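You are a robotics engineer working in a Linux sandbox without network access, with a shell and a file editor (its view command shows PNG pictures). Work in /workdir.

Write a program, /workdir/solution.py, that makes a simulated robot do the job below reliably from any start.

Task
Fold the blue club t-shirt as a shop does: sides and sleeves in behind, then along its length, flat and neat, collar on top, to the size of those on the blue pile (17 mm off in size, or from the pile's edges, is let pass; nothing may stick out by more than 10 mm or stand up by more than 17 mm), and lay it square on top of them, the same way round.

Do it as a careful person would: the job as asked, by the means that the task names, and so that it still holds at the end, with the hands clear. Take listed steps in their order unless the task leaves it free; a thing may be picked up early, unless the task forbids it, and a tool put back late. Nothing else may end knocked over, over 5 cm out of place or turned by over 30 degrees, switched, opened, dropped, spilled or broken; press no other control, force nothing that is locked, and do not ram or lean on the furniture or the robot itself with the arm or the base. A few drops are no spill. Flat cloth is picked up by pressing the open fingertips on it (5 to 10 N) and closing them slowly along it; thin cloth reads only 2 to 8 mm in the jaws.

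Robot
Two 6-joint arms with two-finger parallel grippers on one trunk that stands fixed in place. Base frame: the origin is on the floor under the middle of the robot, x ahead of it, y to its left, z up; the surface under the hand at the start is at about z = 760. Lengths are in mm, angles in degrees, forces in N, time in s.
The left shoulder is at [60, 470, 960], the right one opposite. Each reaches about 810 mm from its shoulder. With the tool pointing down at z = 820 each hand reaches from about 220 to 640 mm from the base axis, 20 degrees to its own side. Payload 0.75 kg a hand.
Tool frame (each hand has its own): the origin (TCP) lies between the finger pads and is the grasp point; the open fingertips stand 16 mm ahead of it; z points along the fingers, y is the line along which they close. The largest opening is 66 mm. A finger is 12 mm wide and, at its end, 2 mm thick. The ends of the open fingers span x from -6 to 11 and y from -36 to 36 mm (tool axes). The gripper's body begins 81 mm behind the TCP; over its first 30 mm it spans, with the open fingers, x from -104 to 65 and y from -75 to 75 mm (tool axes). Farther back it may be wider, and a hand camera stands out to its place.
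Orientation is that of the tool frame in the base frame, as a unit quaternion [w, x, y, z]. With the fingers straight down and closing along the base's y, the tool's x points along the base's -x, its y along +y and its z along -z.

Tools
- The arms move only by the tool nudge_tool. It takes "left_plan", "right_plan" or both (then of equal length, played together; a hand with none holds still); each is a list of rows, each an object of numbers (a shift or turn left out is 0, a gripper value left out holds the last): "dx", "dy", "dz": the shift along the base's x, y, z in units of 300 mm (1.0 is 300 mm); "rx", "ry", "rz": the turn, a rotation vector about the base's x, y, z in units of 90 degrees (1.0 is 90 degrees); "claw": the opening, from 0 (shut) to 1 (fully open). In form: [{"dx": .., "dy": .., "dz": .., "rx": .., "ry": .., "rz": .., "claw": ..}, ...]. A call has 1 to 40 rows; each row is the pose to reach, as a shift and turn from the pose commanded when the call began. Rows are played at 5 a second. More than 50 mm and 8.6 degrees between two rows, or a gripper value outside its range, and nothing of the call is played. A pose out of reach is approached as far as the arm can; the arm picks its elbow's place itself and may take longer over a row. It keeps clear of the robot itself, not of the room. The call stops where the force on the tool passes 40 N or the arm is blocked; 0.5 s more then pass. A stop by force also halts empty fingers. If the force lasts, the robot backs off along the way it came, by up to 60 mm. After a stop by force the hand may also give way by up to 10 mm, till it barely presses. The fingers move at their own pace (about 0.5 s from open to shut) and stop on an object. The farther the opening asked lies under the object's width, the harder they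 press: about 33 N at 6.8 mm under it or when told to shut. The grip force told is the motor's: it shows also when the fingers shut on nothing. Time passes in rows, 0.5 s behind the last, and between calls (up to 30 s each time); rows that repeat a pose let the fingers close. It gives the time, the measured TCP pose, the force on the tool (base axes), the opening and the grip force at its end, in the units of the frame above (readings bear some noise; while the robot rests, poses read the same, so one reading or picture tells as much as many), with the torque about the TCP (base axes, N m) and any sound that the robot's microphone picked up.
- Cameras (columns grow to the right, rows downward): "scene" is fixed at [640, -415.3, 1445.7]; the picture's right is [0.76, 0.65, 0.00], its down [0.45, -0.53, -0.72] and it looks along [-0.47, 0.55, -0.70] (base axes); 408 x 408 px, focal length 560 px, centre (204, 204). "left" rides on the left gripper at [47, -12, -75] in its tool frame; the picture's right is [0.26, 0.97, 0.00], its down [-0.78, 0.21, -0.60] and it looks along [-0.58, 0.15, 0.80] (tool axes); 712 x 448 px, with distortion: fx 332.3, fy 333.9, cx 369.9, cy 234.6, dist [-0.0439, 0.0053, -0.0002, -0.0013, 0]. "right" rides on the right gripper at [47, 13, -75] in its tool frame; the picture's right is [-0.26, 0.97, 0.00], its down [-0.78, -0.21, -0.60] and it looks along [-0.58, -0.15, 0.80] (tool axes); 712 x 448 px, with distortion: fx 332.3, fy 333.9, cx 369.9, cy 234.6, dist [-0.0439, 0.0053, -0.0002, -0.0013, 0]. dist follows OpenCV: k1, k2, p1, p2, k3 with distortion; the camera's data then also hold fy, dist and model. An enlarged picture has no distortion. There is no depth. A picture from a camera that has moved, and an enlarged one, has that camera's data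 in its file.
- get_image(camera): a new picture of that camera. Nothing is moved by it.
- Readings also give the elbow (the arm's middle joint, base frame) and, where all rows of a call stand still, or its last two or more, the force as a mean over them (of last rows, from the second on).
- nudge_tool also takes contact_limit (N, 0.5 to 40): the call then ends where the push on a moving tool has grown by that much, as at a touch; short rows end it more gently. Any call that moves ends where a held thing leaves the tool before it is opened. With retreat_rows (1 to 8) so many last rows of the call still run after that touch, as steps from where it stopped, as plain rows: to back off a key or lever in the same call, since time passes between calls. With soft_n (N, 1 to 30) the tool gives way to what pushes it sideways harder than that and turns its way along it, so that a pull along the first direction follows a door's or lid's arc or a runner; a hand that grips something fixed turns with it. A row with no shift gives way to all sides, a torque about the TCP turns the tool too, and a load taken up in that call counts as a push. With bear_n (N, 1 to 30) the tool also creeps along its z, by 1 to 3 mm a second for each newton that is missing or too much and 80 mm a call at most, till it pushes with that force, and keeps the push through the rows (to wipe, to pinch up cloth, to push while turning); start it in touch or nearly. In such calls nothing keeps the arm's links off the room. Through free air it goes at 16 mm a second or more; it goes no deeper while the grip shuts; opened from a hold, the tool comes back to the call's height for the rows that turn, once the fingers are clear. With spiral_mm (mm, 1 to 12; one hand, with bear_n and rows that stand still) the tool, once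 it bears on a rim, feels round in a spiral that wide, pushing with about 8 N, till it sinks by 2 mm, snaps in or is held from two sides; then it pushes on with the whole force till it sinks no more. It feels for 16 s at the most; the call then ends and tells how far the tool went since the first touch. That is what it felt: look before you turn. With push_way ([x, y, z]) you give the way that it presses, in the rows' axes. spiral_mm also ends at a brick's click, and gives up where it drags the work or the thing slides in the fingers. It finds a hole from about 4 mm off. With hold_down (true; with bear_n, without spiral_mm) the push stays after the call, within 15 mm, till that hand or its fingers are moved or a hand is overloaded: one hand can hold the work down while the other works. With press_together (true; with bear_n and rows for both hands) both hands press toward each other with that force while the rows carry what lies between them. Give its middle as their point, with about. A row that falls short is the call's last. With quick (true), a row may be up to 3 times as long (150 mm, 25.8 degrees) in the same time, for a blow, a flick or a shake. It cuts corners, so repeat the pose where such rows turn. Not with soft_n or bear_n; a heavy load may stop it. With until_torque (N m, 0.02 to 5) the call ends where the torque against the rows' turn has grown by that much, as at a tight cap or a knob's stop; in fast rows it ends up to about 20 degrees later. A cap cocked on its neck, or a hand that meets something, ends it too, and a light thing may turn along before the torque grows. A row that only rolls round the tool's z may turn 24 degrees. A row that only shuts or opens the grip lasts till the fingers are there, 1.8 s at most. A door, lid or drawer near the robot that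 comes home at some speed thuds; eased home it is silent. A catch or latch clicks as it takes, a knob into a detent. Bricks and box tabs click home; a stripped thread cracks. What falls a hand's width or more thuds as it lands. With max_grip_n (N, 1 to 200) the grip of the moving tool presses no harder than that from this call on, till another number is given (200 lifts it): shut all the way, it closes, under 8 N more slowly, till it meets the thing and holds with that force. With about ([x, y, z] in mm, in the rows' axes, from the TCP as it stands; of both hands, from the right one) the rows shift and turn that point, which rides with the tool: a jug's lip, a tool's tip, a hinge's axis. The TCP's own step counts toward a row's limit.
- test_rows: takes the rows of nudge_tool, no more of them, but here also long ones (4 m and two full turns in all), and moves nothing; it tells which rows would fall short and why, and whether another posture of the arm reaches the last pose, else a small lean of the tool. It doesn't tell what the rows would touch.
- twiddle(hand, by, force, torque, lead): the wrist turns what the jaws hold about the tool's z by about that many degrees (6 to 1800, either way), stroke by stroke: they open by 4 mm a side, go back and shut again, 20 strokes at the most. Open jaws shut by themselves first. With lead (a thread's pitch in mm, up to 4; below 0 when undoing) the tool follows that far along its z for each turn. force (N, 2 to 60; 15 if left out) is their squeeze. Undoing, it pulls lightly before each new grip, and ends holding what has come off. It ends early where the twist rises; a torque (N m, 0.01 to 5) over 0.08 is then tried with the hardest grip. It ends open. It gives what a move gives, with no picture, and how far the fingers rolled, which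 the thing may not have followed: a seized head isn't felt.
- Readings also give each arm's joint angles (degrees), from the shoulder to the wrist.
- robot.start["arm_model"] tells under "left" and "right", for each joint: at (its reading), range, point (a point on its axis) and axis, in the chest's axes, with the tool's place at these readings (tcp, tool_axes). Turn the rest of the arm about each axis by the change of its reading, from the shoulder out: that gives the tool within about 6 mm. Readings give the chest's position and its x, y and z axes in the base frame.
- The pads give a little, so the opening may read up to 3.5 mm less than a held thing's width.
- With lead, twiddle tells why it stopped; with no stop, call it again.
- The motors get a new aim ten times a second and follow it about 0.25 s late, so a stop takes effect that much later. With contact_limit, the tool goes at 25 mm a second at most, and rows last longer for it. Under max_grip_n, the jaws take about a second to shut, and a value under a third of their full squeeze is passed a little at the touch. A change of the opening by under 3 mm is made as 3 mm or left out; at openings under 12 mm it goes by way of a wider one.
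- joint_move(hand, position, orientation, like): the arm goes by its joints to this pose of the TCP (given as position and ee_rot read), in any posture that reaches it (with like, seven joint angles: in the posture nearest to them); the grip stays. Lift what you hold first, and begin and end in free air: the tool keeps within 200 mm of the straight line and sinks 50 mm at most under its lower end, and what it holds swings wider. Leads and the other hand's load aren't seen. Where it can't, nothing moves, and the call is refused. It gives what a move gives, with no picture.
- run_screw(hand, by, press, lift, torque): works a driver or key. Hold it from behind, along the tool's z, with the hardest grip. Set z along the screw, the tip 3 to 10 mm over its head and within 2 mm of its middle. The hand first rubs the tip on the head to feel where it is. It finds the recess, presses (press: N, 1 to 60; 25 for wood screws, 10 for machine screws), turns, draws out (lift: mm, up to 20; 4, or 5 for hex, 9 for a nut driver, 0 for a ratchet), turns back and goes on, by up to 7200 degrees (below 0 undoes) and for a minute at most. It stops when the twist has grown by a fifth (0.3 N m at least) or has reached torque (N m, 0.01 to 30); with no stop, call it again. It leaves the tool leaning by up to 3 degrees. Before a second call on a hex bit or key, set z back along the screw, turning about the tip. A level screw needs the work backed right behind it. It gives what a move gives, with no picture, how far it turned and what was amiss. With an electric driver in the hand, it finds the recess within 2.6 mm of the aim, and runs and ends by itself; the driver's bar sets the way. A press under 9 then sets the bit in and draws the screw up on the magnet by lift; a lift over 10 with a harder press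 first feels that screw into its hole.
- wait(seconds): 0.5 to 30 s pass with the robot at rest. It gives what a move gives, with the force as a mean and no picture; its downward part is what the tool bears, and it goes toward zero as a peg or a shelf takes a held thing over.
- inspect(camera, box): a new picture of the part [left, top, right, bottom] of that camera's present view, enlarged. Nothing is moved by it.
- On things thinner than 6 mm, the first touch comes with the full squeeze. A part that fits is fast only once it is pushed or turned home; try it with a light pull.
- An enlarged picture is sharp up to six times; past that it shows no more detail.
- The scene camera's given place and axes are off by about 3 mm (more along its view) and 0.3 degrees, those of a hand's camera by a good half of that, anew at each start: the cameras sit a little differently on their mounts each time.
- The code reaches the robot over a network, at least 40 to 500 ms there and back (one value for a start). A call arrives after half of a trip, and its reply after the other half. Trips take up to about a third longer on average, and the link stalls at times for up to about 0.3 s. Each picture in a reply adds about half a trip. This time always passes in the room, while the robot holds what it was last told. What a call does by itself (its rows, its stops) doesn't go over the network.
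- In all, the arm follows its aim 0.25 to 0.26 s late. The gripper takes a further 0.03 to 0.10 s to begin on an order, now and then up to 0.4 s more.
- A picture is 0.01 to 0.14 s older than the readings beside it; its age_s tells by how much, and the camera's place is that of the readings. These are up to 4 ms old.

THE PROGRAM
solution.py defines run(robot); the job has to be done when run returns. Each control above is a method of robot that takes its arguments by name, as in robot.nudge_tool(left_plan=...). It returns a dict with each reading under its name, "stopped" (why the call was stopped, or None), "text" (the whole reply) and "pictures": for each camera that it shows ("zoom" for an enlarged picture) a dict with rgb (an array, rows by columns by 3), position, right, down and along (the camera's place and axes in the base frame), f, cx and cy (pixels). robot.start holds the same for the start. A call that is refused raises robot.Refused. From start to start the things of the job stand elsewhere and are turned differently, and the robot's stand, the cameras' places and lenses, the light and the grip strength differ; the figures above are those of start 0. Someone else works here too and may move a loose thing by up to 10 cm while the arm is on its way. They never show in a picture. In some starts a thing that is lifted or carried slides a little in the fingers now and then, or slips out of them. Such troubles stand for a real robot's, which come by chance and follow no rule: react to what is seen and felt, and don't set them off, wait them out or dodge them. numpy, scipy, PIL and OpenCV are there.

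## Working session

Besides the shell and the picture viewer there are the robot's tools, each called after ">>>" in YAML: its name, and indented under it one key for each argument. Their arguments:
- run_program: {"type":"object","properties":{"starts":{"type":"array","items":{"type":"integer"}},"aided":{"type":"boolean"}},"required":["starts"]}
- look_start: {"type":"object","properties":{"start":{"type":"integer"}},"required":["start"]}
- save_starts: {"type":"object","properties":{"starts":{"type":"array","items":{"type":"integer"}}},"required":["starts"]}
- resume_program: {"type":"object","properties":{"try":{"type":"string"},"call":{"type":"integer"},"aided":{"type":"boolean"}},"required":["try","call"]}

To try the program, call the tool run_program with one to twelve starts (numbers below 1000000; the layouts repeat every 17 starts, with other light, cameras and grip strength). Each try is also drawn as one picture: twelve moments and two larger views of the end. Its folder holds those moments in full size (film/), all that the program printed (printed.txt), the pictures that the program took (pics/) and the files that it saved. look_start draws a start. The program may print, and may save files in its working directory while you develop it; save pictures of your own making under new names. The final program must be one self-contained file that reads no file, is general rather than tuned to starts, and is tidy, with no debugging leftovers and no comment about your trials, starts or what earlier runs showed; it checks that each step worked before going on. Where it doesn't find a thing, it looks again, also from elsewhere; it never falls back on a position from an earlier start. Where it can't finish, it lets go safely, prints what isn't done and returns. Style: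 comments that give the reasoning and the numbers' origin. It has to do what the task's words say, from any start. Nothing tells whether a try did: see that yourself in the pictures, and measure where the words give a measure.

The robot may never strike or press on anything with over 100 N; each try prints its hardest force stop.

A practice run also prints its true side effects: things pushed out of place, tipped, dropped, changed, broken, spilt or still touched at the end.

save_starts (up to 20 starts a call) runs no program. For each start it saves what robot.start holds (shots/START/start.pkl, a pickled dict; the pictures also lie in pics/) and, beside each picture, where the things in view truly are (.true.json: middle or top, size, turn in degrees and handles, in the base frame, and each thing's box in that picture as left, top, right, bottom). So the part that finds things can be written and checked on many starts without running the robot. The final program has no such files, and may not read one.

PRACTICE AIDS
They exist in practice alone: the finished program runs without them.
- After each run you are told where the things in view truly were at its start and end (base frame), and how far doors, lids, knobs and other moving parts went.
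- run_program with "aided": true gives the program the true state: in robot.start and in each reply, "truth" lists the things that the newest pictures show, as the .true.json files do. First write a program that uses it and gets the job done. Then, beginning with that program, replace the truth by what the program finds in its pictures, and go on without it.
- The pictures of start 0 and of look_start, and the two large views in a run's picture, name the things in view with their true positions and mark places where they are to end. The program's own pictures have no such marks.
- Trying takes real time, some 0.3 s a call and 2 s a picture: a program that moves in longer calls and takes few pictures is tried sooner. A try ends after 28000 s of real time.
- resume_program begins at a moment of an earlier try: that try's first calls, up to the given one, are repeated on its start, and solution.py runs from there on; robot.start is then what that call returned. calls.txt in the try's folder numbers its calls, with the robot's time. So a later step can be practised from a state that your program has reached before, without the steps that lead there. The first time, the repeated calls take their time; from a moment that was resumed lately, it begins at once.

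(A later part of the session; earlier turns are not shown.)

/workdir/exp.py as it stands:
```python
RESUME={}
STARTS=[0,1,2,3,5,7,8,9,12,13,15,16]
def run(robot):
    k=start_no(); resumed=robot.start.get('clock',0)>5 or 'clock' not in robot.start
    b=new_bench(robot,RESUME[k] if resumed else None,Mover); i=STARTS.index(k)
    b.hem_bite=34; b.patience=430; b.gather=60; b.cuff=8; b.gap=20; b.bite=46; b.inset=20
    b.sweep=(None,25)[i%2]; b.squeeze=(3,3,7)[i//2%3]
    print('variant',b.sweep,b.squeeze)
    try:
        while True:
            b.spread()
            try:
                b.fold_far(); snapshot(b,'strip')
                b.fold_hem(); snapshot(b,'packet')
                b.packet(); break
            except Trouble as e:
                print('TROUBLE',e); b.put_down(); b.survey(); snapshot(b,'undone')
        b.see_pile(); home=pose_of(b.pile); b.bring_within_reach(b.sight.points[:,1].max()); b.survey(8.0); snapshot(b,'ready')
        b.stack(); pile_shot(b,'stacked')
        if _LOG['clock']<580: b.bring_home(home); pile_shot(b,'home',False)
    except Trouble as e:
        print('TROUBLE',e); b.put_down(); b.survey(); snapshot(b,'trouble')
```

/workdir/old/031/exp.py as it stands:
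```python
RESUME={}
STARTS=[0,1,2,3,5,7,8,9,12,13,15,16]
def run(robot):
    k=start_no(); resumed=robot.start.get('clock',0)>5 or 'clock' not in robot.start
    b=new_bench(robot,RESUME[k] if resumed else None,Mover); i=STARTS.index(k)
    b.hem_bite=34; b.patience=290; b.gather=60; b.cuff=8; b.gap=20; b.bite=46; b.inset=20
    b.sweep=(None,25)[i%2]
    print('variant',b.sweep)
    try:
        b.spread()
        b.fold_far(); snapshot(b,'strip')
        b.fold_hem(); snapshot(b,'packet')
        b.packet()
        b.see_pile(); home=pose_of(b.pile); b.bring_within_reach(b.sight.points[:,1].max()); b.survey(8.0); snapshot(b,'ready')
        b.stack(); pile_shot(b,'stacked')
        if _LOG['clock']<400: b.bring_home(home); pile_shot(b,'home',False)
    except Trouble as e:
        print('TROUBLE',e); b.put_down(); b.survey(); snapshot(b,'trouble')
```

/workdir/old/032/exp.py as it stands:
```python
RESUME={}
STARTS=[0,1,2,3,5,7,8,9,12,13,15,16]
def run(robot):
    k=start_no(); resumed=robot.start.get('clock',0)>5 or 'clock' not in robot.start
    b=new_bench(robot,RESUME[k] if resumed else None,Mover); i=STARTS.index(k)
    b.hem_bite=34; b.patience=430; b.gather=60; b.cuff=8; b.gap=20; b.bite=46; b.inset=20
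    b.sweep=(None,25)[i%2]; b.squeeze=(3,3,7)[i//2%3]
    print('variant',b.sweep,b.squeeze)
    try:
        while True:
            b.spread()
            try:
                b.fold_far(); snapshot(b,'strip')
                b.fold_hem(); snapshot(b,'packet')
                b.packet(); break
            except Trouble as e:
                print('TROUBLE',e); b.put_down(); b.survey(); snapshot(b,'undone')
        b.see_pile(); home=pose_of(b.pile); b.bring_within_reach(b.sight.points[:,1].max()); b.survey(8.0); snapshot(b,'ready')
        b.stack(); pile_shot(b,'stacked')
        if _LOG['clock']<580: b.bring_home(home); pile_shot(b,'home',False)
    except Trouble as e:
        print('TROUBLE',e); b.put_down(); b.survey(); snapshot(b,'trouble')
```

View /workdir/v/m.png

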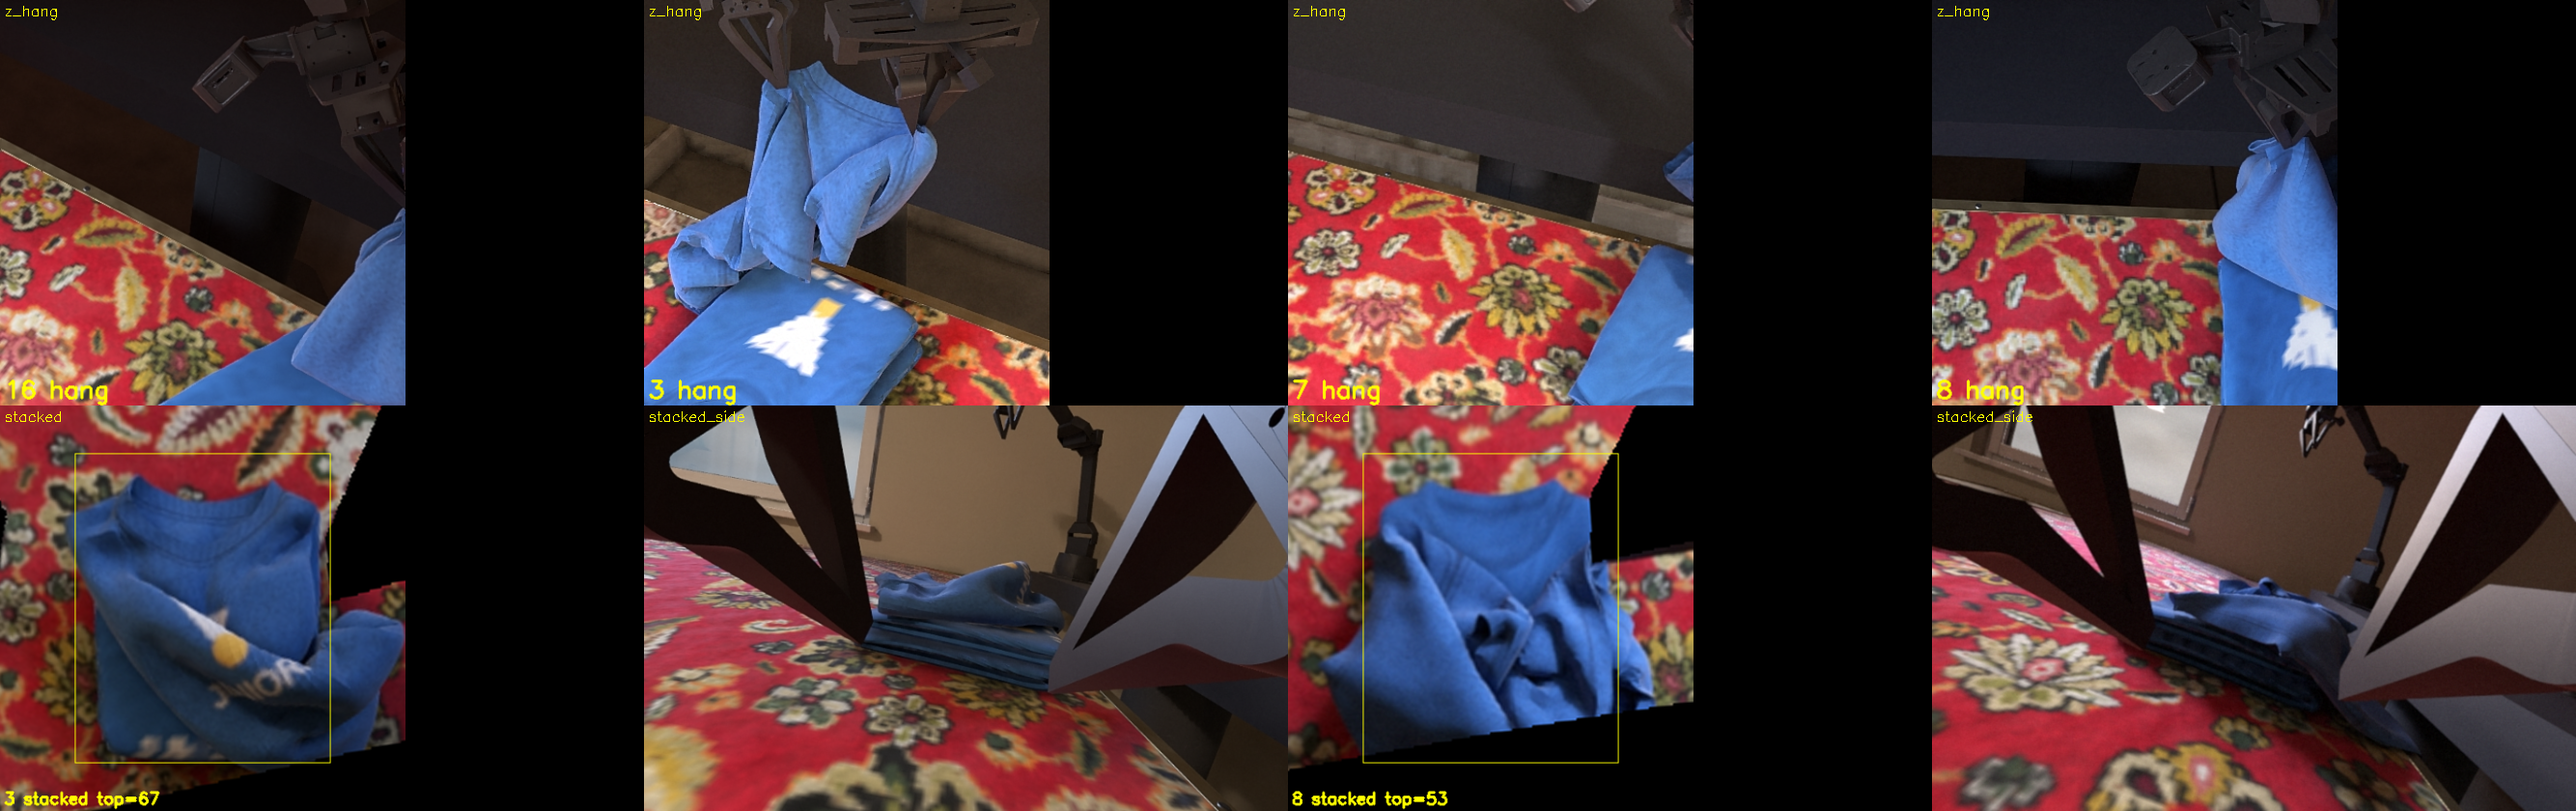

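```bash
cd /workdir && ls && wc -l src/*.py exp.py xlib.py && cat mk.sh
```

```text
crop.py
exp.py
fake.py
lib0.py
mk.sh
mont.py
o0.py
off.py
old
old_c_arm.py
old_c_arm2.py
old_xlib.py
pics
probe.py
runs
seq.py
shots
solution.py
src
st.sh
start0
t1.py
t10.py
t11.py
t12.py
t13.py
t14.py
t15.py
t16.py
t17.py
t18.py
t19.py
t2.py
t3.py
t4.py
t5.py
t6.py
t7.py
t8.py
t9.py
t_lag.py
t_map.py
t_reach.py
t_survey.py
v
xlib.py
   62 src/a_head.py
  241 src/b_view.py
  374 src/c_arm.py
  243 src/d_sight.py
   67 src/dbg.py
  166 src/e_cloth.py
  267 src/f_fold.py
  148 src/g_pile.py
   22 exp.py
   66 xlib.py
 1656 total
#!/bin/bash
# builds the practice program: library + debugging aids + experiment
cd /workdir; cat src/[a-z]_*.py src/dbg.py xlib.py ${1:-exp.py} > solution.py; python3 -c "import ast;ast.parse(open('/workdir/solution.py').read())"; date
```

```bash
cd /workdir && cat src/a_head.py src/b_view.py src/c_arm.py
```

```text
import numpy as np
import cv2
from scipy import ndimage
from scipy.optimize import least_squares
from scipy.spatial.transform import Rotation

HANDS = ("left", "right")
TABLE_Z = 760.0
UP = np.array([0.0, 0.0, 1.0])


def unit(v):
    v = np.asarray(v, float)
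    return v / max(np.linalg.norm(v), 1e-9)


def norm(v):
    return float(np.linalg.norm(v))


def rot(vector):
    """Rotation matrix of a rotation vector in radians."""
    return cv2.Rodrigues(np.asarray(vector, float))[0]


def rotvec(matrix):
    return Rotation.from_matrix(matrix).as_rotvec()


def at(xy, height=0.0):
    """The point so far above the table."""
    return np.array([xy[0], xy[1], TABLE_Z + height])


def across(v):
    """A plane vector turned a quarter turn to the left."""
    return np.array([-v[1], v[0]])


def heading(degrees):
    return np.array([np.cos(np.radians(degrees)), np.sin(np.radians(degrees))])


def bearing(v):
    return float(np.degrees(np.arctan2(v[1], v[0])))


def wrap(degrees):
    return (degrees + 180.0) % 360.0 - 180.0


def disc(radius):
    return cv2.getStructuringElement(cv2.MORPH_ELLIPSE, (2 * radius + 1,) * 2)


def grow(mask, radius):
    return cv2.dilate(mask.astype(np.uint8), disc(radius)) > 0


def shrink(mask, radius):
    return cv2.erode(mask.astype(np.uint8), disc(radius)) > 0


# ---------------------------------------------------------------- pictures

# Top views are drawn on one grid over the table: rows run along x, columns along y.
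CELL = 1.5
GRID_ORIGIN = np.array([150.0, -810.0])
GRID_SHAPE = (520, 1000)

# Outlines of the fingers in the left camera, as tangents (right, down); the right
# camera is its mirror image. They are drawn a little wide, as the mounts vary.
OPEN_FINGERS = (
    [(-1.3, -0.27), (-0.30, -0.335), (-0.30, -0.21), (-0.90, 0.78), (-1.3, 0.78)],
    [(0.325, -0.175), (0.262, -0.07), (0.435, 0.78), (1.3, 0.78), (1.3, 0.30), (0.87, 0.13)],
)
SHUT_FINGERS = (
    [(0.01, -0.26), (-0.30, -0.13), (-0.52, -0.16), (-0.67, -0.07), (-0.79, 0.20), (-0.80, 0.38),
     (-1.1, 0.78), (1.0, 0.78), (0.91, 0.35), (0.82, 0.13), (0.46, 0.05)],
)


def to_cells(xy):
    """Table coordinates to (column, row) of the grid."""
    return ((np.asarray(xy, float)[..., :2] - GRID_ORIGIN) / CELL)[..., ::-1]


def from_cells(cells):
    return np.asarray(cells, float)[..., ::-1] * CELL + GRID_ORIGIN


GRID_XY = from_cells(np.dstack(np.meshgrid(np.arange(GRID_SHAPE[1]),
                                           np.arange(GRID_SHAPE[0])))).astype(np.float32)


def blueness(rgb):
    """How much of a pixel's colour is blue over red, -1 to 1, whatever its brightness."""
    rgb = rgb.astype(np.float32)
    return (rgb[..., 2] - rgb[..., 0]) / (rgb[..., 2] + rgb[..., 0] + 16.0)


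class View:
    """One picture with its camera; place and axes are corrected once it has been located."""

    def __init__(self, picture, camera, opening=None):
        self.camera = camera
        self.rgb = np.asarray(picture["rgb"])
        self.told_place = np.array(picture["position"], float)
        axes = np.array([picture["right"], picture["down"], picture["along"]], float).T
        self.told_axes = Rotation.from_matrix(axes).as_matrix()
        self.place, self.axes = self.told_place.copy(), self.told_axes.copy()
        self.focal = np.array([picture["f"], picture.get("fy", picture["f"])], float)
        self.centre = np.array([picture["cx"], picture["cy"]], float)
        self.dist = np.array(picture.get("dist", np.zeros(5)), float)
        self.located = False
        self.clear = np.ones(self.rgb.shape[:2], np.uint8)
        if opening is not None:
            for outline in OPEN_FINGERS if opening > 60 else SHUT_FINGERS + OPEN_FINGERS * (opening > 12):
                outline = np.array(outline) * (1 if camera == "left" else -1, 1)
                cv2.fillPoly(self.clear, [np.int32(np.round(self.pixels(outline)))], 0)

    def pixels(self, tangents):
        x, y = tangents[..., 0], tangents[..., 1]
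        k1, k2, p1, p2, k3 = self.dist.astype(x.dtype)
        r2 = np.minimum(x * x + y * y, 3.0)
        gain = 1 + r2 * (k1 + r2 * (k2 + r2 * k3))
        u = x * gain + 2 * p1 * x * y + p2 * (r2 + 2 * x * x)
        v = y * gain + 2 * p2 * x * y + p1 * (r2 + 2 * y * y)
        return np.stack([u, v], -1) * self.focal.astype(x.dtype) + self.centre.astype(x.dtype)

    def tangents(self, points):
        """Directions of base-frame points in the camera; points behind it land far outside."""
        points = np.asarray(points)
        local = (points - self.place.astype(points.dtype)) @ self.axes.astype(points.dtype)
        return np.where(local[..., 2:] > 5, local[..., :2] / np.maximum(local[..., 2:], 5), 3)

    def project(self, points):
        return self.pixels(self.tangents(points))

    def rays(self, pixels):
        matrix = np.array([[self.focal[0], 0, self.centre[0]], [0, self.focal[1], self.centre[1]], [0, 0, 1]])
        flat = cv2.undistortPoints(np.asarray(pixels, float).reshape(-1, 1, 2), matrix, self.dist)[:, 0]
        return np.c_[flat, np.ones(len(flat))] @ self.axes.T

    def on_plane(self, pixels, height=0.0):
        rays = self.rays(pixels)
        return (self.place + rays * ((TABLE_Z + height - self.place[2]) / rays[:, 2:]))[:, :2]

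    def from_above(self, height=0.0):
        """The picture redrawn on the grid: colours, what is seen, and mm per pixel there."""
        points = np.dstack([GRID_XY, np.full(GRID_SHAPE, TABLE_Z + height, np.float32)])
        uv = np.ascontiguousarray(self.project(points), np.float32)
        colours = cv2.remap(self.rgb, uv, None, cv2.INTER_LINEAR)
        seen = cv2.remap(self.clear * 255, uv, None, cv2.INTER_LINEAR) > 250
        offset = points - self.place.astype(np.float32)
        reach = np.linalg.norm(offset, axis=2)
        depth = np.maximum(offset @ self.axes[:, 2].astype(np.float32), 1)
        coarse = np.sqrt(depth ** 3 / max(self.place[2] - TABLE_Z - height, 1)) / self.focal[0]
        return colours, seen & (reach < 4 * (self.place[2] - TABLE_Z)), coarse.astype(np.float32)

    def pattern(self):
        """The table cover's pattern from above, free of the lighting, and where it shows."""
        colours, seen, coarse = self.from_above()
        smooth = cv2.GaussianBlur(colours, (0, 0), 1.0)
        blue = shrink(blueness(smooth) > 0.15, 3)
        lit = cv2.blur(smooth.max(2), (9, 9)) > 14
        seen = shrink(seen & lit & ~grow(blue, 7), 1) & (coarse < 4.5)
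        weight = seen.astype(np.float32)
        green = np.log(smooth[..., 1].astype(np.float32) + 12)
        mean = cv2.GaussianBlur(green * weight, (0, 0), 6) / (cv2.GaussianBlur(weight, (0, 0), 6) + 1e-6)
        return (green - mean) * weight, seen, coarse


def match_patches(pattern, seen, reference, known, search, half=14, most=110):
    """Pairs of table points that show the same piece of pattern in two top views."""
    size = (2 * half + 1,) * 2
    whole = cv2.blur(seen.astype(np.float32), size) > 0.97
    whole &= cv2.blur(pattern * pattern, size) > 0.08 ** 2
    whole &= cv2.blur(known.astype(np.float32), size) > 0.8
    margin = half + search
    whole[:margin] = whole[-margin - 1:] = whole[:, :margin] = whole[:, -margin - 1:] = False
    stride = max(6, int(np.sqrt(whole.sum() / most)))
    pairs = []
    for row, col in np.argwhere(whole[::stride, ::stride]) * stride:
        patch = pattern[row - half:row + half + 1, col - half:col + half + 1]
        area = reference[row - margin:row + margin + 1, col - margin:col + margin + 1]
        score = cv2.matchTemplate(area, patch, cv2.TM_CCOEFF_NORMED)
        _, best, _, (u, v) = cv2.minMaxLoc(score)
        if best < 0.55 or not (0 < u < 2 * search and 0 < v < 2 * search):
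            continue
        du = (score[v, u + 1] - score[v, u - 1]) / (2 * (2 * best - score[v, u + 1] - score[v, u - 1]) + 1e-9)
        dv = (score[v + 1, u] - score[v - 1, u]) / (2 * (2 * best - score[v + 1, u] - score[v - 1, u]) + 1e-9)
        pairs.append([(col, row), (col + u + du - search, row + v + dv - search)])
    return from_cells(np.array(pairs, float).reshape(-1, 2, 2))


def consistent(pairs, tolerance):
    """The pairs that one mapping between two views of a plane explains."""
    if len(pairs) < 8:
        return pairs[:0]
    _, good = cv2.findHomography(pairs[:, 0], pairs[:, 1], cv2.RANSAC, tolerance)
    good = np.zeros(len(pairs), bool) if good is None else good[:, 0] > 0
    return pairs[good] if good.sum() >= max(8, 0.3 * len(pairs)) else pairs[:0]


def local_rays(view, xy):
    return (np.c_[xy, np.full(len(xy), TABLE_Z)] - view.place) @ view.axes


def hit_table(place, axes, rays):
    rays = rays @ axes.T
    return place[:2] + rays[:, :2] * ((TABLE_Z - place[2]) / rays[:, 2:])


class TableMap:
    """The pattern of the table cover as a map, on which every later picture is located.

    The arms' readings are degrees off, which is centimetres on the table; the
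    pattern gives a camera's place to about a millimetre.
    """

    def __init__(self, views):
        for search, tolerance in ((40, 5.0), (10, 2.5), (4, 1.5)):
            links = self.adjust(views, search, tolerance)
        self.sum = np.zeros(GRID_SHAPE, np.float32)
        self.weight = np.zeros(GRID_SHAPE, np.float32)
        for view, count in zip(views, links):
            view.located = count >= 25
            if view.located:
                self.add(view)

    @staticmethod
    def adjust(views, search, tolerance):
        """Move all cameras till their pictures agree; the told poses are weak anchors."""
        tops = [view.pattern() for view in views]
        ties, links = [], np.zeros(len(views), int)
        for i in range(len(views)):
            for j in range(i):
                pairs = consistent(match_patches(*tops[i][:2], *tops[j][:2], search, most=50), tolerance)
                if len(pairs):
                    ties.append((i, j, local_rays(views[i], pairs[:, 0]), local_rays(views[j], pairs[:, 1])))
                    links[[i, j]] += len(pairs)
        # Errors of the told poses as the robot's description gives them (mm, radians).
        slack = np.array([[3] * 3 + [0.005] * 3 if v.camera == "scene" else [7] * 3 + [0.07] * 3 for v in views])

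        now = np.array([np.r_[v.place - v.told_place, rotvec(v.axes @ v.told_axes.T)] for v in views])

        def poses(x):
            moves = now + x.reshape(-1, 6) * slack
            return [(v.told_place + d[:3], rot(d[3:]) @ v.told_axes) for v, d in zip(views, moves)]

        def misfit(x):
            cameras = poses(x)
            gaps = [(hit_table(*cameras[i], a) - hit_table(*cameras[j], b)).ravel() for i, j, a, b in ties]
            return np.concatenate([gap / np.sqrt(1 + np.abs(gap)) for gap in gaps] + [x + (now / slack).ravel()])

        for view, pose in zip(views, poses(least_squares(misfit, np.zeros(now.size), max_nfev=15).x)):
            view.place, view.axes = pose
        return links

    def add(self, view, only_new=False):
        pattern, seen, coarse = view.pattern()
        weight = seen / np.maximum(coarse, 1.0) ** 4
        if only_new:
            weight[self.weight > 0] *= 0.05
        self.sum += pattern * weight
        self.weight += weight

    def locate(self, view, search=30):
        """Correct a view's pose by the map; it keeps its predicted pose if too little pattern shows."""
        reference = self.sum / (self.weight + 1e-9)
        place, axes = view.place, view.axes
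        slack = np.array([6.0] * 3 + [0.03] * 3)
        for reach, tolerance in ((search, 4.0), (5, 1.5)):
            pattern, seen, _ = view.pattern()
            pairs = consistent(match_patches(pattern, seen, reference, self.weight > 0, reach), tolerance)
            if len(pairs) < 12:
                view.place, view.axes = place, axes
                return False
            rays = local_rays(view, pairs[:, 0])

            def misfit(x):
                d = x * slack
                return np.r_[(hit_table(place + d[:3], rot(d[3:]) @ axes, rays) - pairs[:, 1]).ravel(), x]

            fit = least_squares(misfit, np.zeros(6))
            view.place, view.axes = place + (fit.x * slack)[:3], rot((fit.x * slack)[3:]) @ axes
        view.located = True
        return True


def top_view(views, height=0.0):
    """One picture from above, each spot taken from the views that show it best."""
    total = np.zeros(GRID_SHAPE + (3,), np.float32)
    weights = np.zeros(GRID_SHAPE, np.float32)
    for view in views:
        colours, seen, coarse = view.from_above(height)
        inward = np.minimum(cv2.distanceTransform(seen.astype(np.uint8), cv2.DIST_L2, 3) / 15, 1)
        weight = inward ** 2 / np.maximum(coarse, 0.7) ** 6
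        total += colours * weight[..., None]
        weights += weight
    return (total / (weights[..., None] + 1e-12)).astype(np.uint8), weights > 0


# ---------------------------------------------------------------- arms

TIP = np.array([2.5, 0.0, 16.0])   # middle of the fingertips in the tool frame
JAWS = 66.0
# From the fingertips, in tool axes: the gripper's cross-shaped body; with it the open fingers and the wrist.
BODY = np.array([(x, side * y, z) for x, y in ((-106, 40), (-25, 75), (25, 75), (63, 40))
                 for side in (1, -1) for z in (-97.0, -135.0)])
HAND = np.vstack([BODY, [(x, y, 0) for x in (-9, 9) for y in (-36, 36)],
                  [(*heading(angle) * 52, -250) for angle in range(0, 360, 45)]])
WAYS = np.array([unit(np.r_[heading(angle), slope]) for angle in range(0, 360, 10) for slope in (-1, -0.4, 0, 0.4, 1)])
APART = 14.0      # the least gap between the hands; each may be some millimetres from where it is thought to be
MOST_TURN = 138.0   # of a hand from the way that its arm points; the wrist ends at 175, and leaning uses up some
# Friction holds the three big joints still while their aim is within this much of them.
PLAY = np.radians([0.27, 0.62, 0.55])
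UPPER_ARM_KINK = 11.3   # the line shoulder-elbow leans this much more than the shoulder joint reads


def tool_axes(facing, lean=0.0):
    """Fingers level on the table; the tool leans by `lean` degrees, its tips toward `facing`.

    The hand camera looks toward `facing` too, and the fingers close across it.
    """
    angles = np.stack(np.broadcast_arrays(facing, np.negative(lean)), -1)
    return Rotation.from_euler("ZY", angles, degrees=True).as_matrix() * (-1, 1, -1)


def tipped(axes, way, degrees):
    """Tool axes leaned so much, with the tips toward `way`."""
    turns = np.multiply.outer(np.radians(degrees), np.r_[-across(heading(way)), 0])
    return Rotation.from_rotvec(turns).as_matrix() @ axes


def gaps(left_tip, left_axes, right_tip, right_axes):
    """The gap between the hands for each pair from two stacks of tool axes, by the plane that parts them best."""
    left, right = (WAYS @ (tip[:, None] + axes @ HAND.T) for tip, axes in ((left_tip, left_axes), (right_tip, right_axes)))
    return (right.min(2) - left.max(2)[:, None]).max(2)


class Pose:
    """Where the fingertips truly are to be, with the tool's axes and the opening in mm."""
< truncated lines 345-415 >
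            levers = jacobian[:3] + np.cross(jacobian[3:].T, wrist - pose.tip).T
            turns = np.linalg.solve(levers.T @ levers + 10.0 ** 2 * np.eye(3), levers.T @ (wrist - last))
            moving = np.abs(turns) * np.linalg.norm(levers, axis=0) > 0.7
            self.strain = np.where(moving, PLAY * np.sign(turns), self.strain)
            lead = jacobian @ self.strain + offset
            aims.append(Pose(pose.tip + lead[:3], rot(lead[3:]) @ pose.axes, pose.opening))
            last = wrist
        return aims

    def arrived(self, aim, offset, trust):
        """Learn from where a move has ended. Without an aim, the robot has put its own back at the tool."""
        self.moves += 1
        self.aim = aim or Pose(self.tcp, self.axes)
        jacobian = self.jacobian(self.tcp, self.axes)
        gap = np.r_[self.aim.tip - self.tcp, rotvec(self.aim.axes @ self.axes.T)]
        if aim is None:
            offset = self.offset = np.zeros(6)
        usual = gap - jacobian[:, :3] @ self.strain
        self.offset = self.offset + trust * (usual - self.offset) * (aim is not None)
        self.strain = np.clip(np.linalg.lstsq(jacobian, gap - offset, rcond=None)[0][:3], -PLAY, PLAY)
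        self.rest = gap - jacobian[:, :3] @ self.strain

    def carried(self, pose, shift):
        """The pose shifted a little by the big joints alone, so that the wrist's play stays out of it."""
        jacobian = self.jacobian(self.tcp, self.axes)[:, :3]
        levers = jacobian[:3] + np.cross(jacobian[3:].T, self.axes @ TIP).T
        turns = np.linalg.solve(levers.T @ levers + 30.0 ** 2 * np.eye(3), levers.T @ shift)
        return Pose(pose.tip + levers @ turns, rot(jacobian[3:] @ turns) @ pose.axes)

    def note(self, view):
        """Learn from a located picture how far the tool is from its reading."""
        turn = view.axes @ view.told_axes.T
        shift = view.place + turn @ (self.tcp - view.told_place) - self.tcp
        scale = np.array([2.0] * 3 + [0.012] * 3)   # how well a picture tells it (mm, radians)
        rows = self.jacobian(self.tcp, self.axes) / scale[:, None]
        self.sightings.append((self.tcp, self.moves, rows.T @ rows, rows.T @ (np.r_[shift, rotvec(turn)] / scale)))

    def error(self, tcp, axes):
        """Shift and turn from reading to truth, as joint offsets fitted to near and recent sightings."""
        if not self.sightings:
            return np.zeros(6)
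        places, moves, normals, sides = map(np.array, zip(*self.sightings[-40:]))
        weights = (0.5 + np.linalg.norm(places - tcp, axis=1) / 100 + 0.3 * np.minimum(self.moves - moves, 3)) ** -2
        offsets = np.linalg.solve(np.eye(6) / 0.04 ** 2 + np.tensordot(weights, normals, 1), weights @ sides)
        return self.jacobian(tcp, axes) @ offsets

    def truth_of(self, tcp, axes, opening=None):
        error = self.error(tcp, axes)
        axes = rot(error[3:]) @ axes
        return Pose(tcp + error[:3] + axes @ TIP, axes, opening)

    def reading_for(self, pose):
        """The reading at which the tool truly has this pose."""
        tcp = pose.tip - pose.axes @ TIP
        error = self.error(tcp, pose.axes)
        error = self.error(tcp - error[:3], rot(-error[3:]) @ pose.axes)
        return tcp - error[:3], rot(-error[3:]) @ pose.axes

    def spare(self, tip, axes):
        """Degrees (or mm of clearance) left to the nearest limit, for a stack of tool axes."""
        error = self.error(tip - axes[0] @ TIP, axes[0])
        pointing = axes[:, :, 2] @ rot(-error[3:]).T
        wrist = tip - error[:3] - axes @ TIP - pointing * self.hand - self.shoulder
        span, radius = np.linalg.norm(wrist, axis=1), np.linalg.norm(wrist[:, :2], axis=1)
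        cosine = (self.upper ** 2 - self.fore ** 2 + span ** 2) / (2 * span * self.upper)
        upper = np.arctan2(radius, wrist[:, 2]) - np.arccos(np.minimum(cosine, 1))
        elbow = self.upper * np.c_[wrist[:, :2] * (np.sin(upper) / radius)[:, None], np.cos(upper)]
        forearm = (wrist - elbow) / self.fore
        pitch = np.c_[-wrist[:, 1], wrist[:, 0], 0 * radius] / radius[:, None]
        ahead, aside, under = (np.sum(pointing * axis, 1) for axis in (forearm, pitch, np.cross(pitch, forearm)))
        bend, roll = np.degrees([np.arctan2(np.hypot(aside, under), ahead), np.arctan2(np.abs(aside), under)])
        body = tip + np.swapaxes(axes @ BODY.T, 1, 2)
        if self.pile is not None:
            over = np.abs(self.pile.local(body)) < (PILE_LENGTH / 2 + 25, PILE_WIDTH / 2 + 25)
            body[..., 2] -= PILE_TOP * over.all(2)
        clearance = body[..., 2].min(1) - TABLE_Z
        # Kept in hand: 12 mm of stretch, 1.5 degrees at the shoulder, 6 at the wrist and 8 mm under the
        # gripper's body. Near the straight wrist, or bent upward from it, the forearm would roll over.
        return np.min([(self.upper + self.fore - 12 - span) / 5, self.most_bend - 6 - bend, clearance - 8,
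                       self.most_shoulder - 1.5 - np.degrees(upper) + UPPER_ARM_KINK, bend - 20, 95 - roll], 0)

    def leaned(self, pose):
        """The pose, leaned in the arm's plane no more than the arm needs to reach it, and what is then spare."""
        axes = tipped(pose.axes, bearing(pose.tip - self.shoulder), sorted(range(-60, 110), key=abs))
        spare = self.spare(pose.tip, axes)
        best = np.argmax(np.minimum(spare, 0))
        return Pose(pose.tip, axes[best], pose.opening), spare[best]

    def within_reach(self, pose):
        """The pose with the lean that it needs; if no lean will do, it is drawn in toward the shoulder."""
        inward = np.r_[unit((self.shoulder - pose.tip)[:2]), 0.0]
        for short in range(0, 300, 3):
            near, spare = self.leaned(pose.shifted(inward * short, pose.opening))
            if spare >= 0:
                break
        return near

    def upright(self, tip, opening=None, turn=0.0):
        """Fingers down at `tip`, turned so much from the way that the arm points."""
        return Pose(tip, tool_axes(bearing(tip - self.shoulder) + turn), opening)

    def gaze(self, point, turn, lean, distance):
        """The pose from which the left camera sees `point` between the open fingers; it leans more if it must."""
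        sight = np.array([44.5, -12, -91]) + distance * np.array([-0.332, 0.083, 0.94])   # from the fingertips
        for axes in tool_axes(bearing(point - self.shoulder) + turn, np.arange(lean, 70, 3.0)):
            if self.spare(point - axes @ sight, axes[None])[0] >= 0:
                break
        return Pose(point - axes @ sight, axes, JAWS)

    def halfway(self, first, second):
        """The pose between two others. The wrist can't roll round by the back, so it takes the long way."""
        middle = first.toward(second, 0.5)
        turns = [wrap(pose.facing() - bearing(pose.tip - self.shoulder)) for pose in (first, second)]
        return self.upright(middle.tip, middle.opening, np.mean(turns)) if np.ptp(turns) > 130 else middle

    def stances(self, tip, ridge, turns):
        """The best ways to stand at `tip` with both fingertips level, for a ridge of cloth that runs along
        `ridge`, the hand's turn being between the two `turns`: their faults, and their tool axes."""
        straight = bearing(tip - self.shoulder)
        turn, lean = np.mgrid[0:360:5, -52:53:4].reshape(2, -1)
        turn = wrap(turn + ridge - straight)
        axes = tool_axes(straight + turn, lean)
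        fault = (wrap(2 * (straight + turn - ridge)) / 2) ** 2 + 0.1 * lean ** 2 + 0.005 * turn ** 2
        fault[(self.spare(tip, axes) < 0.5) | (turn < turns[0]) | (turn > turns[1])] = np.inf
        best = np.argsort(fault)[:150]
        return fault[best], axes[best]


class Trouble(Exception):
    """A step has not worked; what lies on the table has to be looked at afresh."""


class Rig:
    """Both arms and their cameras."""

    def __init__(self, robot):
        self.robot = robot
        self.arms = {hand: Arm(hand, robot.start) for hand in HANDS}
        self.map = None

    def pose(self, hand):
        """Where the hand truly is."""
        arm = self.arms[hand]
        return arm.truth_of(arm.tcp, arm.axes, arm.opening)

    def send(self, rows, **options):
        """One call of the arms' tool; the rows are aims, for each hand."""
        arguments = {}
        for hand in rows[0]:
            start = self.arms[hand].aim
            arguments[hand + "_plan"] = plan = []
            for pose in (row[hand] for row in rows):
                values = np.r_[(pose.tip - start.tip) / 300, rotvec(pose.axes @ start.axes.T) / (np.pi / 2)]
                plan.append(dict(zip(("dx", "dy", "dz", "rx", "ry", "rz"), map(float, values))))
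                if pose.opening is not None:
                    plan[-1]["claw"] = float(np.clip(pose.opening / JAWS, 0, 1))
        reply = self.robot.nudge_tool(**arguments, **options)
        for arm in self.arms.values():
            arm.read(reply)
        return reply

    def play(self, plans, fine=False, **options):
        """Play rows of true poses, as many for each hand. Fine moves go on from the last one's error."""
        offsets = {hand: self.arms[hand].rest if fine else self.arms[hand].offset for hand in plans}
        aims = {}
        for hand, plan in plans.items():
            arm = self.arms[hand]
            aims[hand] = arm.aims_for([Pose(*arm.reading_for(pose), pose.opening) for pose in plan], offsets[hand])
        rows, last = [], {hand: self.arms[hand].aim for hand in plans}
        for poses in zip(*aims.values()):   # no step may pass 50 mm or 8.6 degrees
            row = dict(zip(plans, poses))
            parts = max(last[hand].steps_to(row[hand], 49.5, 8.5) for hand in plans)
            rows += [{hand: last[hand].toward(row[hand], (i + 1) / parts) for hand in plans} for i in range(parts)]
            last = row
        for first in range(0, len(rows), 40):
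            part = rows[first:first + 40]
            reply, trouble = self.send(part, **options), None
            for hand in plans:
                arm, aim = self.arms[hand], Pose(part[-1][hand].tip, part[-1][hand].axes)
                lost = reply["stopped"] or norm(aim.tip - arm.tcp - arm.offset[:3]) > 40
                # Only a free arm tells its usual error; the first moves and a limit of reach tell most.
                free = arm.opening > 20 and not fine and first + 40 >= len(rows)
                trust = 1.0 if hand + " hand out of reach" in reply["text"] else max(0.25, 1 / (1.3 + arm.moves)) * free
                arm.arrived(None if lost else aim, offsets[hand], trust)
                if lost:
                    trouble = reply["stopped"] or "the %s arm fell short" % hand
            if trouble:
                raise Trouble("a move has failed: %s" % trouble)

    def reachable(self, poses, linked):
        """The poses as the arms can take them. Linked hands hold one cloth: where one falls short, both give way."""
        for _ in range(3):
            near = {hand: self.arms[hand].within_reach(pose) for hand, pose in poses.items()}
            short = max((near[hand].tip - poses[hand].tip for hand in poses), key=norm)
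            if not linked or norm(short) < 1:
                break
            poses = {hand: pose.shifted(short, pose.opening) for hand, pose in poses.items()}
        if len(near) == 2:   # where the hands come close, the left one leans out of the way
            left, right = near["left"], near["right"]
            axes = tipped(left.axes, bearing(right.tip - left.tip), np.arange(0, 60, 2.0))
            room = np.minimum(gaps(left.tip, axes, right.tip, right.axes[None])[:, 0], APART)
            room[1:] += 5 * np.minimum(self.arms["left"].spare(left.tip, axes)[1:], 0)
            near["left"] = Pose(left.tip, axes[np.argmax(room)], left.opening)
            if room.max() < APART - 6: print('DBG close', room.max(), left.tip, right.tip)
        return near

    def stances(self, grips):
        """Level poses for one hand or both, clear of each other; `grips` holds what Arm.stances takes."""
        faults, axes = zip(*(self.arms[hand].stances(*grip) for hand, grip in grips.items()))
        tips, fault = [grip[0] for grip in grips.values()], faults[0]
        if len(grips) == 2:
            fault = np.where(gaps(tips[0], axes[0], tips[1], axes[1]) < APART, np.inf, np.add.outer(*faults))
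        if np.isinf(fault.min()):
            return None
        best = np.unravel_index(np.argmin(fault), fault.shape)
        return {hand: Pose(tip, stack[i]) for hand, tip, stack, i in zip(grips, tips, axes, best)}

    def go(self, *waypoints, step=42.0, turn=7.5, stay=0, linked=False, fine=False):
        """Lead the hands through waypoints (each a pose for every hand), leaning them as reach demands."""
        last, rows = {hand: self.pose(hand) for hand in waypoints[0]}, []
        for poses in waypoints:
            poses = self.reachable(poses, linked)
            middle = {hand: self.arms[hand].halfway(last[hand], poses[hand]) for hand in poses}
            count = max(middle[hand].steps_to(poses[hand], step / 2, turn / 2) for hand in poses)
            for share in np.linspace(0, 2, count + 1)[1:]:
                ends = (last, middle, share) if share < 1 else (middle, poses, share - 1)
                rows.append(self.reachable({h: ends[0][h].toward(ends[1][h], ends[2]) for h in poses}, linked))
            last = poses
        self.play({hand: [row[hand] for row in rows + rows[-1:] * stay] for hand in last}, fine)

    def settle(self, tips, tolerance=2.0, tries=2):
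        """Friction leaves the fingertips some millimetres off: move on by what is missing."""
        for _ in range(tries):
            plans = {}
            for hand, tip in tips.items():
                now = self.pose(hand)
                if norm(tip - now.tip) > tolerance:
                    plans[hand] = [self.arms[hand].carried(now, (tip - now.tip) * share) for share in (0.6, 1.0)]
            if not plans:
                break
            self.play(plans, fine=True)

    def grip(self, openings, **options):
        """Move the fingers alone."""
        self.send([{hand: self.arms[hand].aim.shifted(0, opening) for hand, opening in openings.items()}], **options)

    def view(self, hand, picture):
        """A hand camera's picture, with its pose as far as the arm's errors are known."""
        arm = self.arms[hand]
        view = View(picture, hand, arm.opening)
        error = arm.error(arm.tcp, arm.axes)
        turn = rot(error[3:])
        view.place = arm.tcp + error[:3] + turn @ (view.told_place - arm.tcp)
        view.axes = turn @ view.told_axes
        return view

    def look(self, hand):
        view = self.view(hand, self.robot.get_image(camera=hand)["pictures"][hand])
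        if self.map is not None and self.map.locate(view):
            self.arms[hand].note(view)
        return view
```

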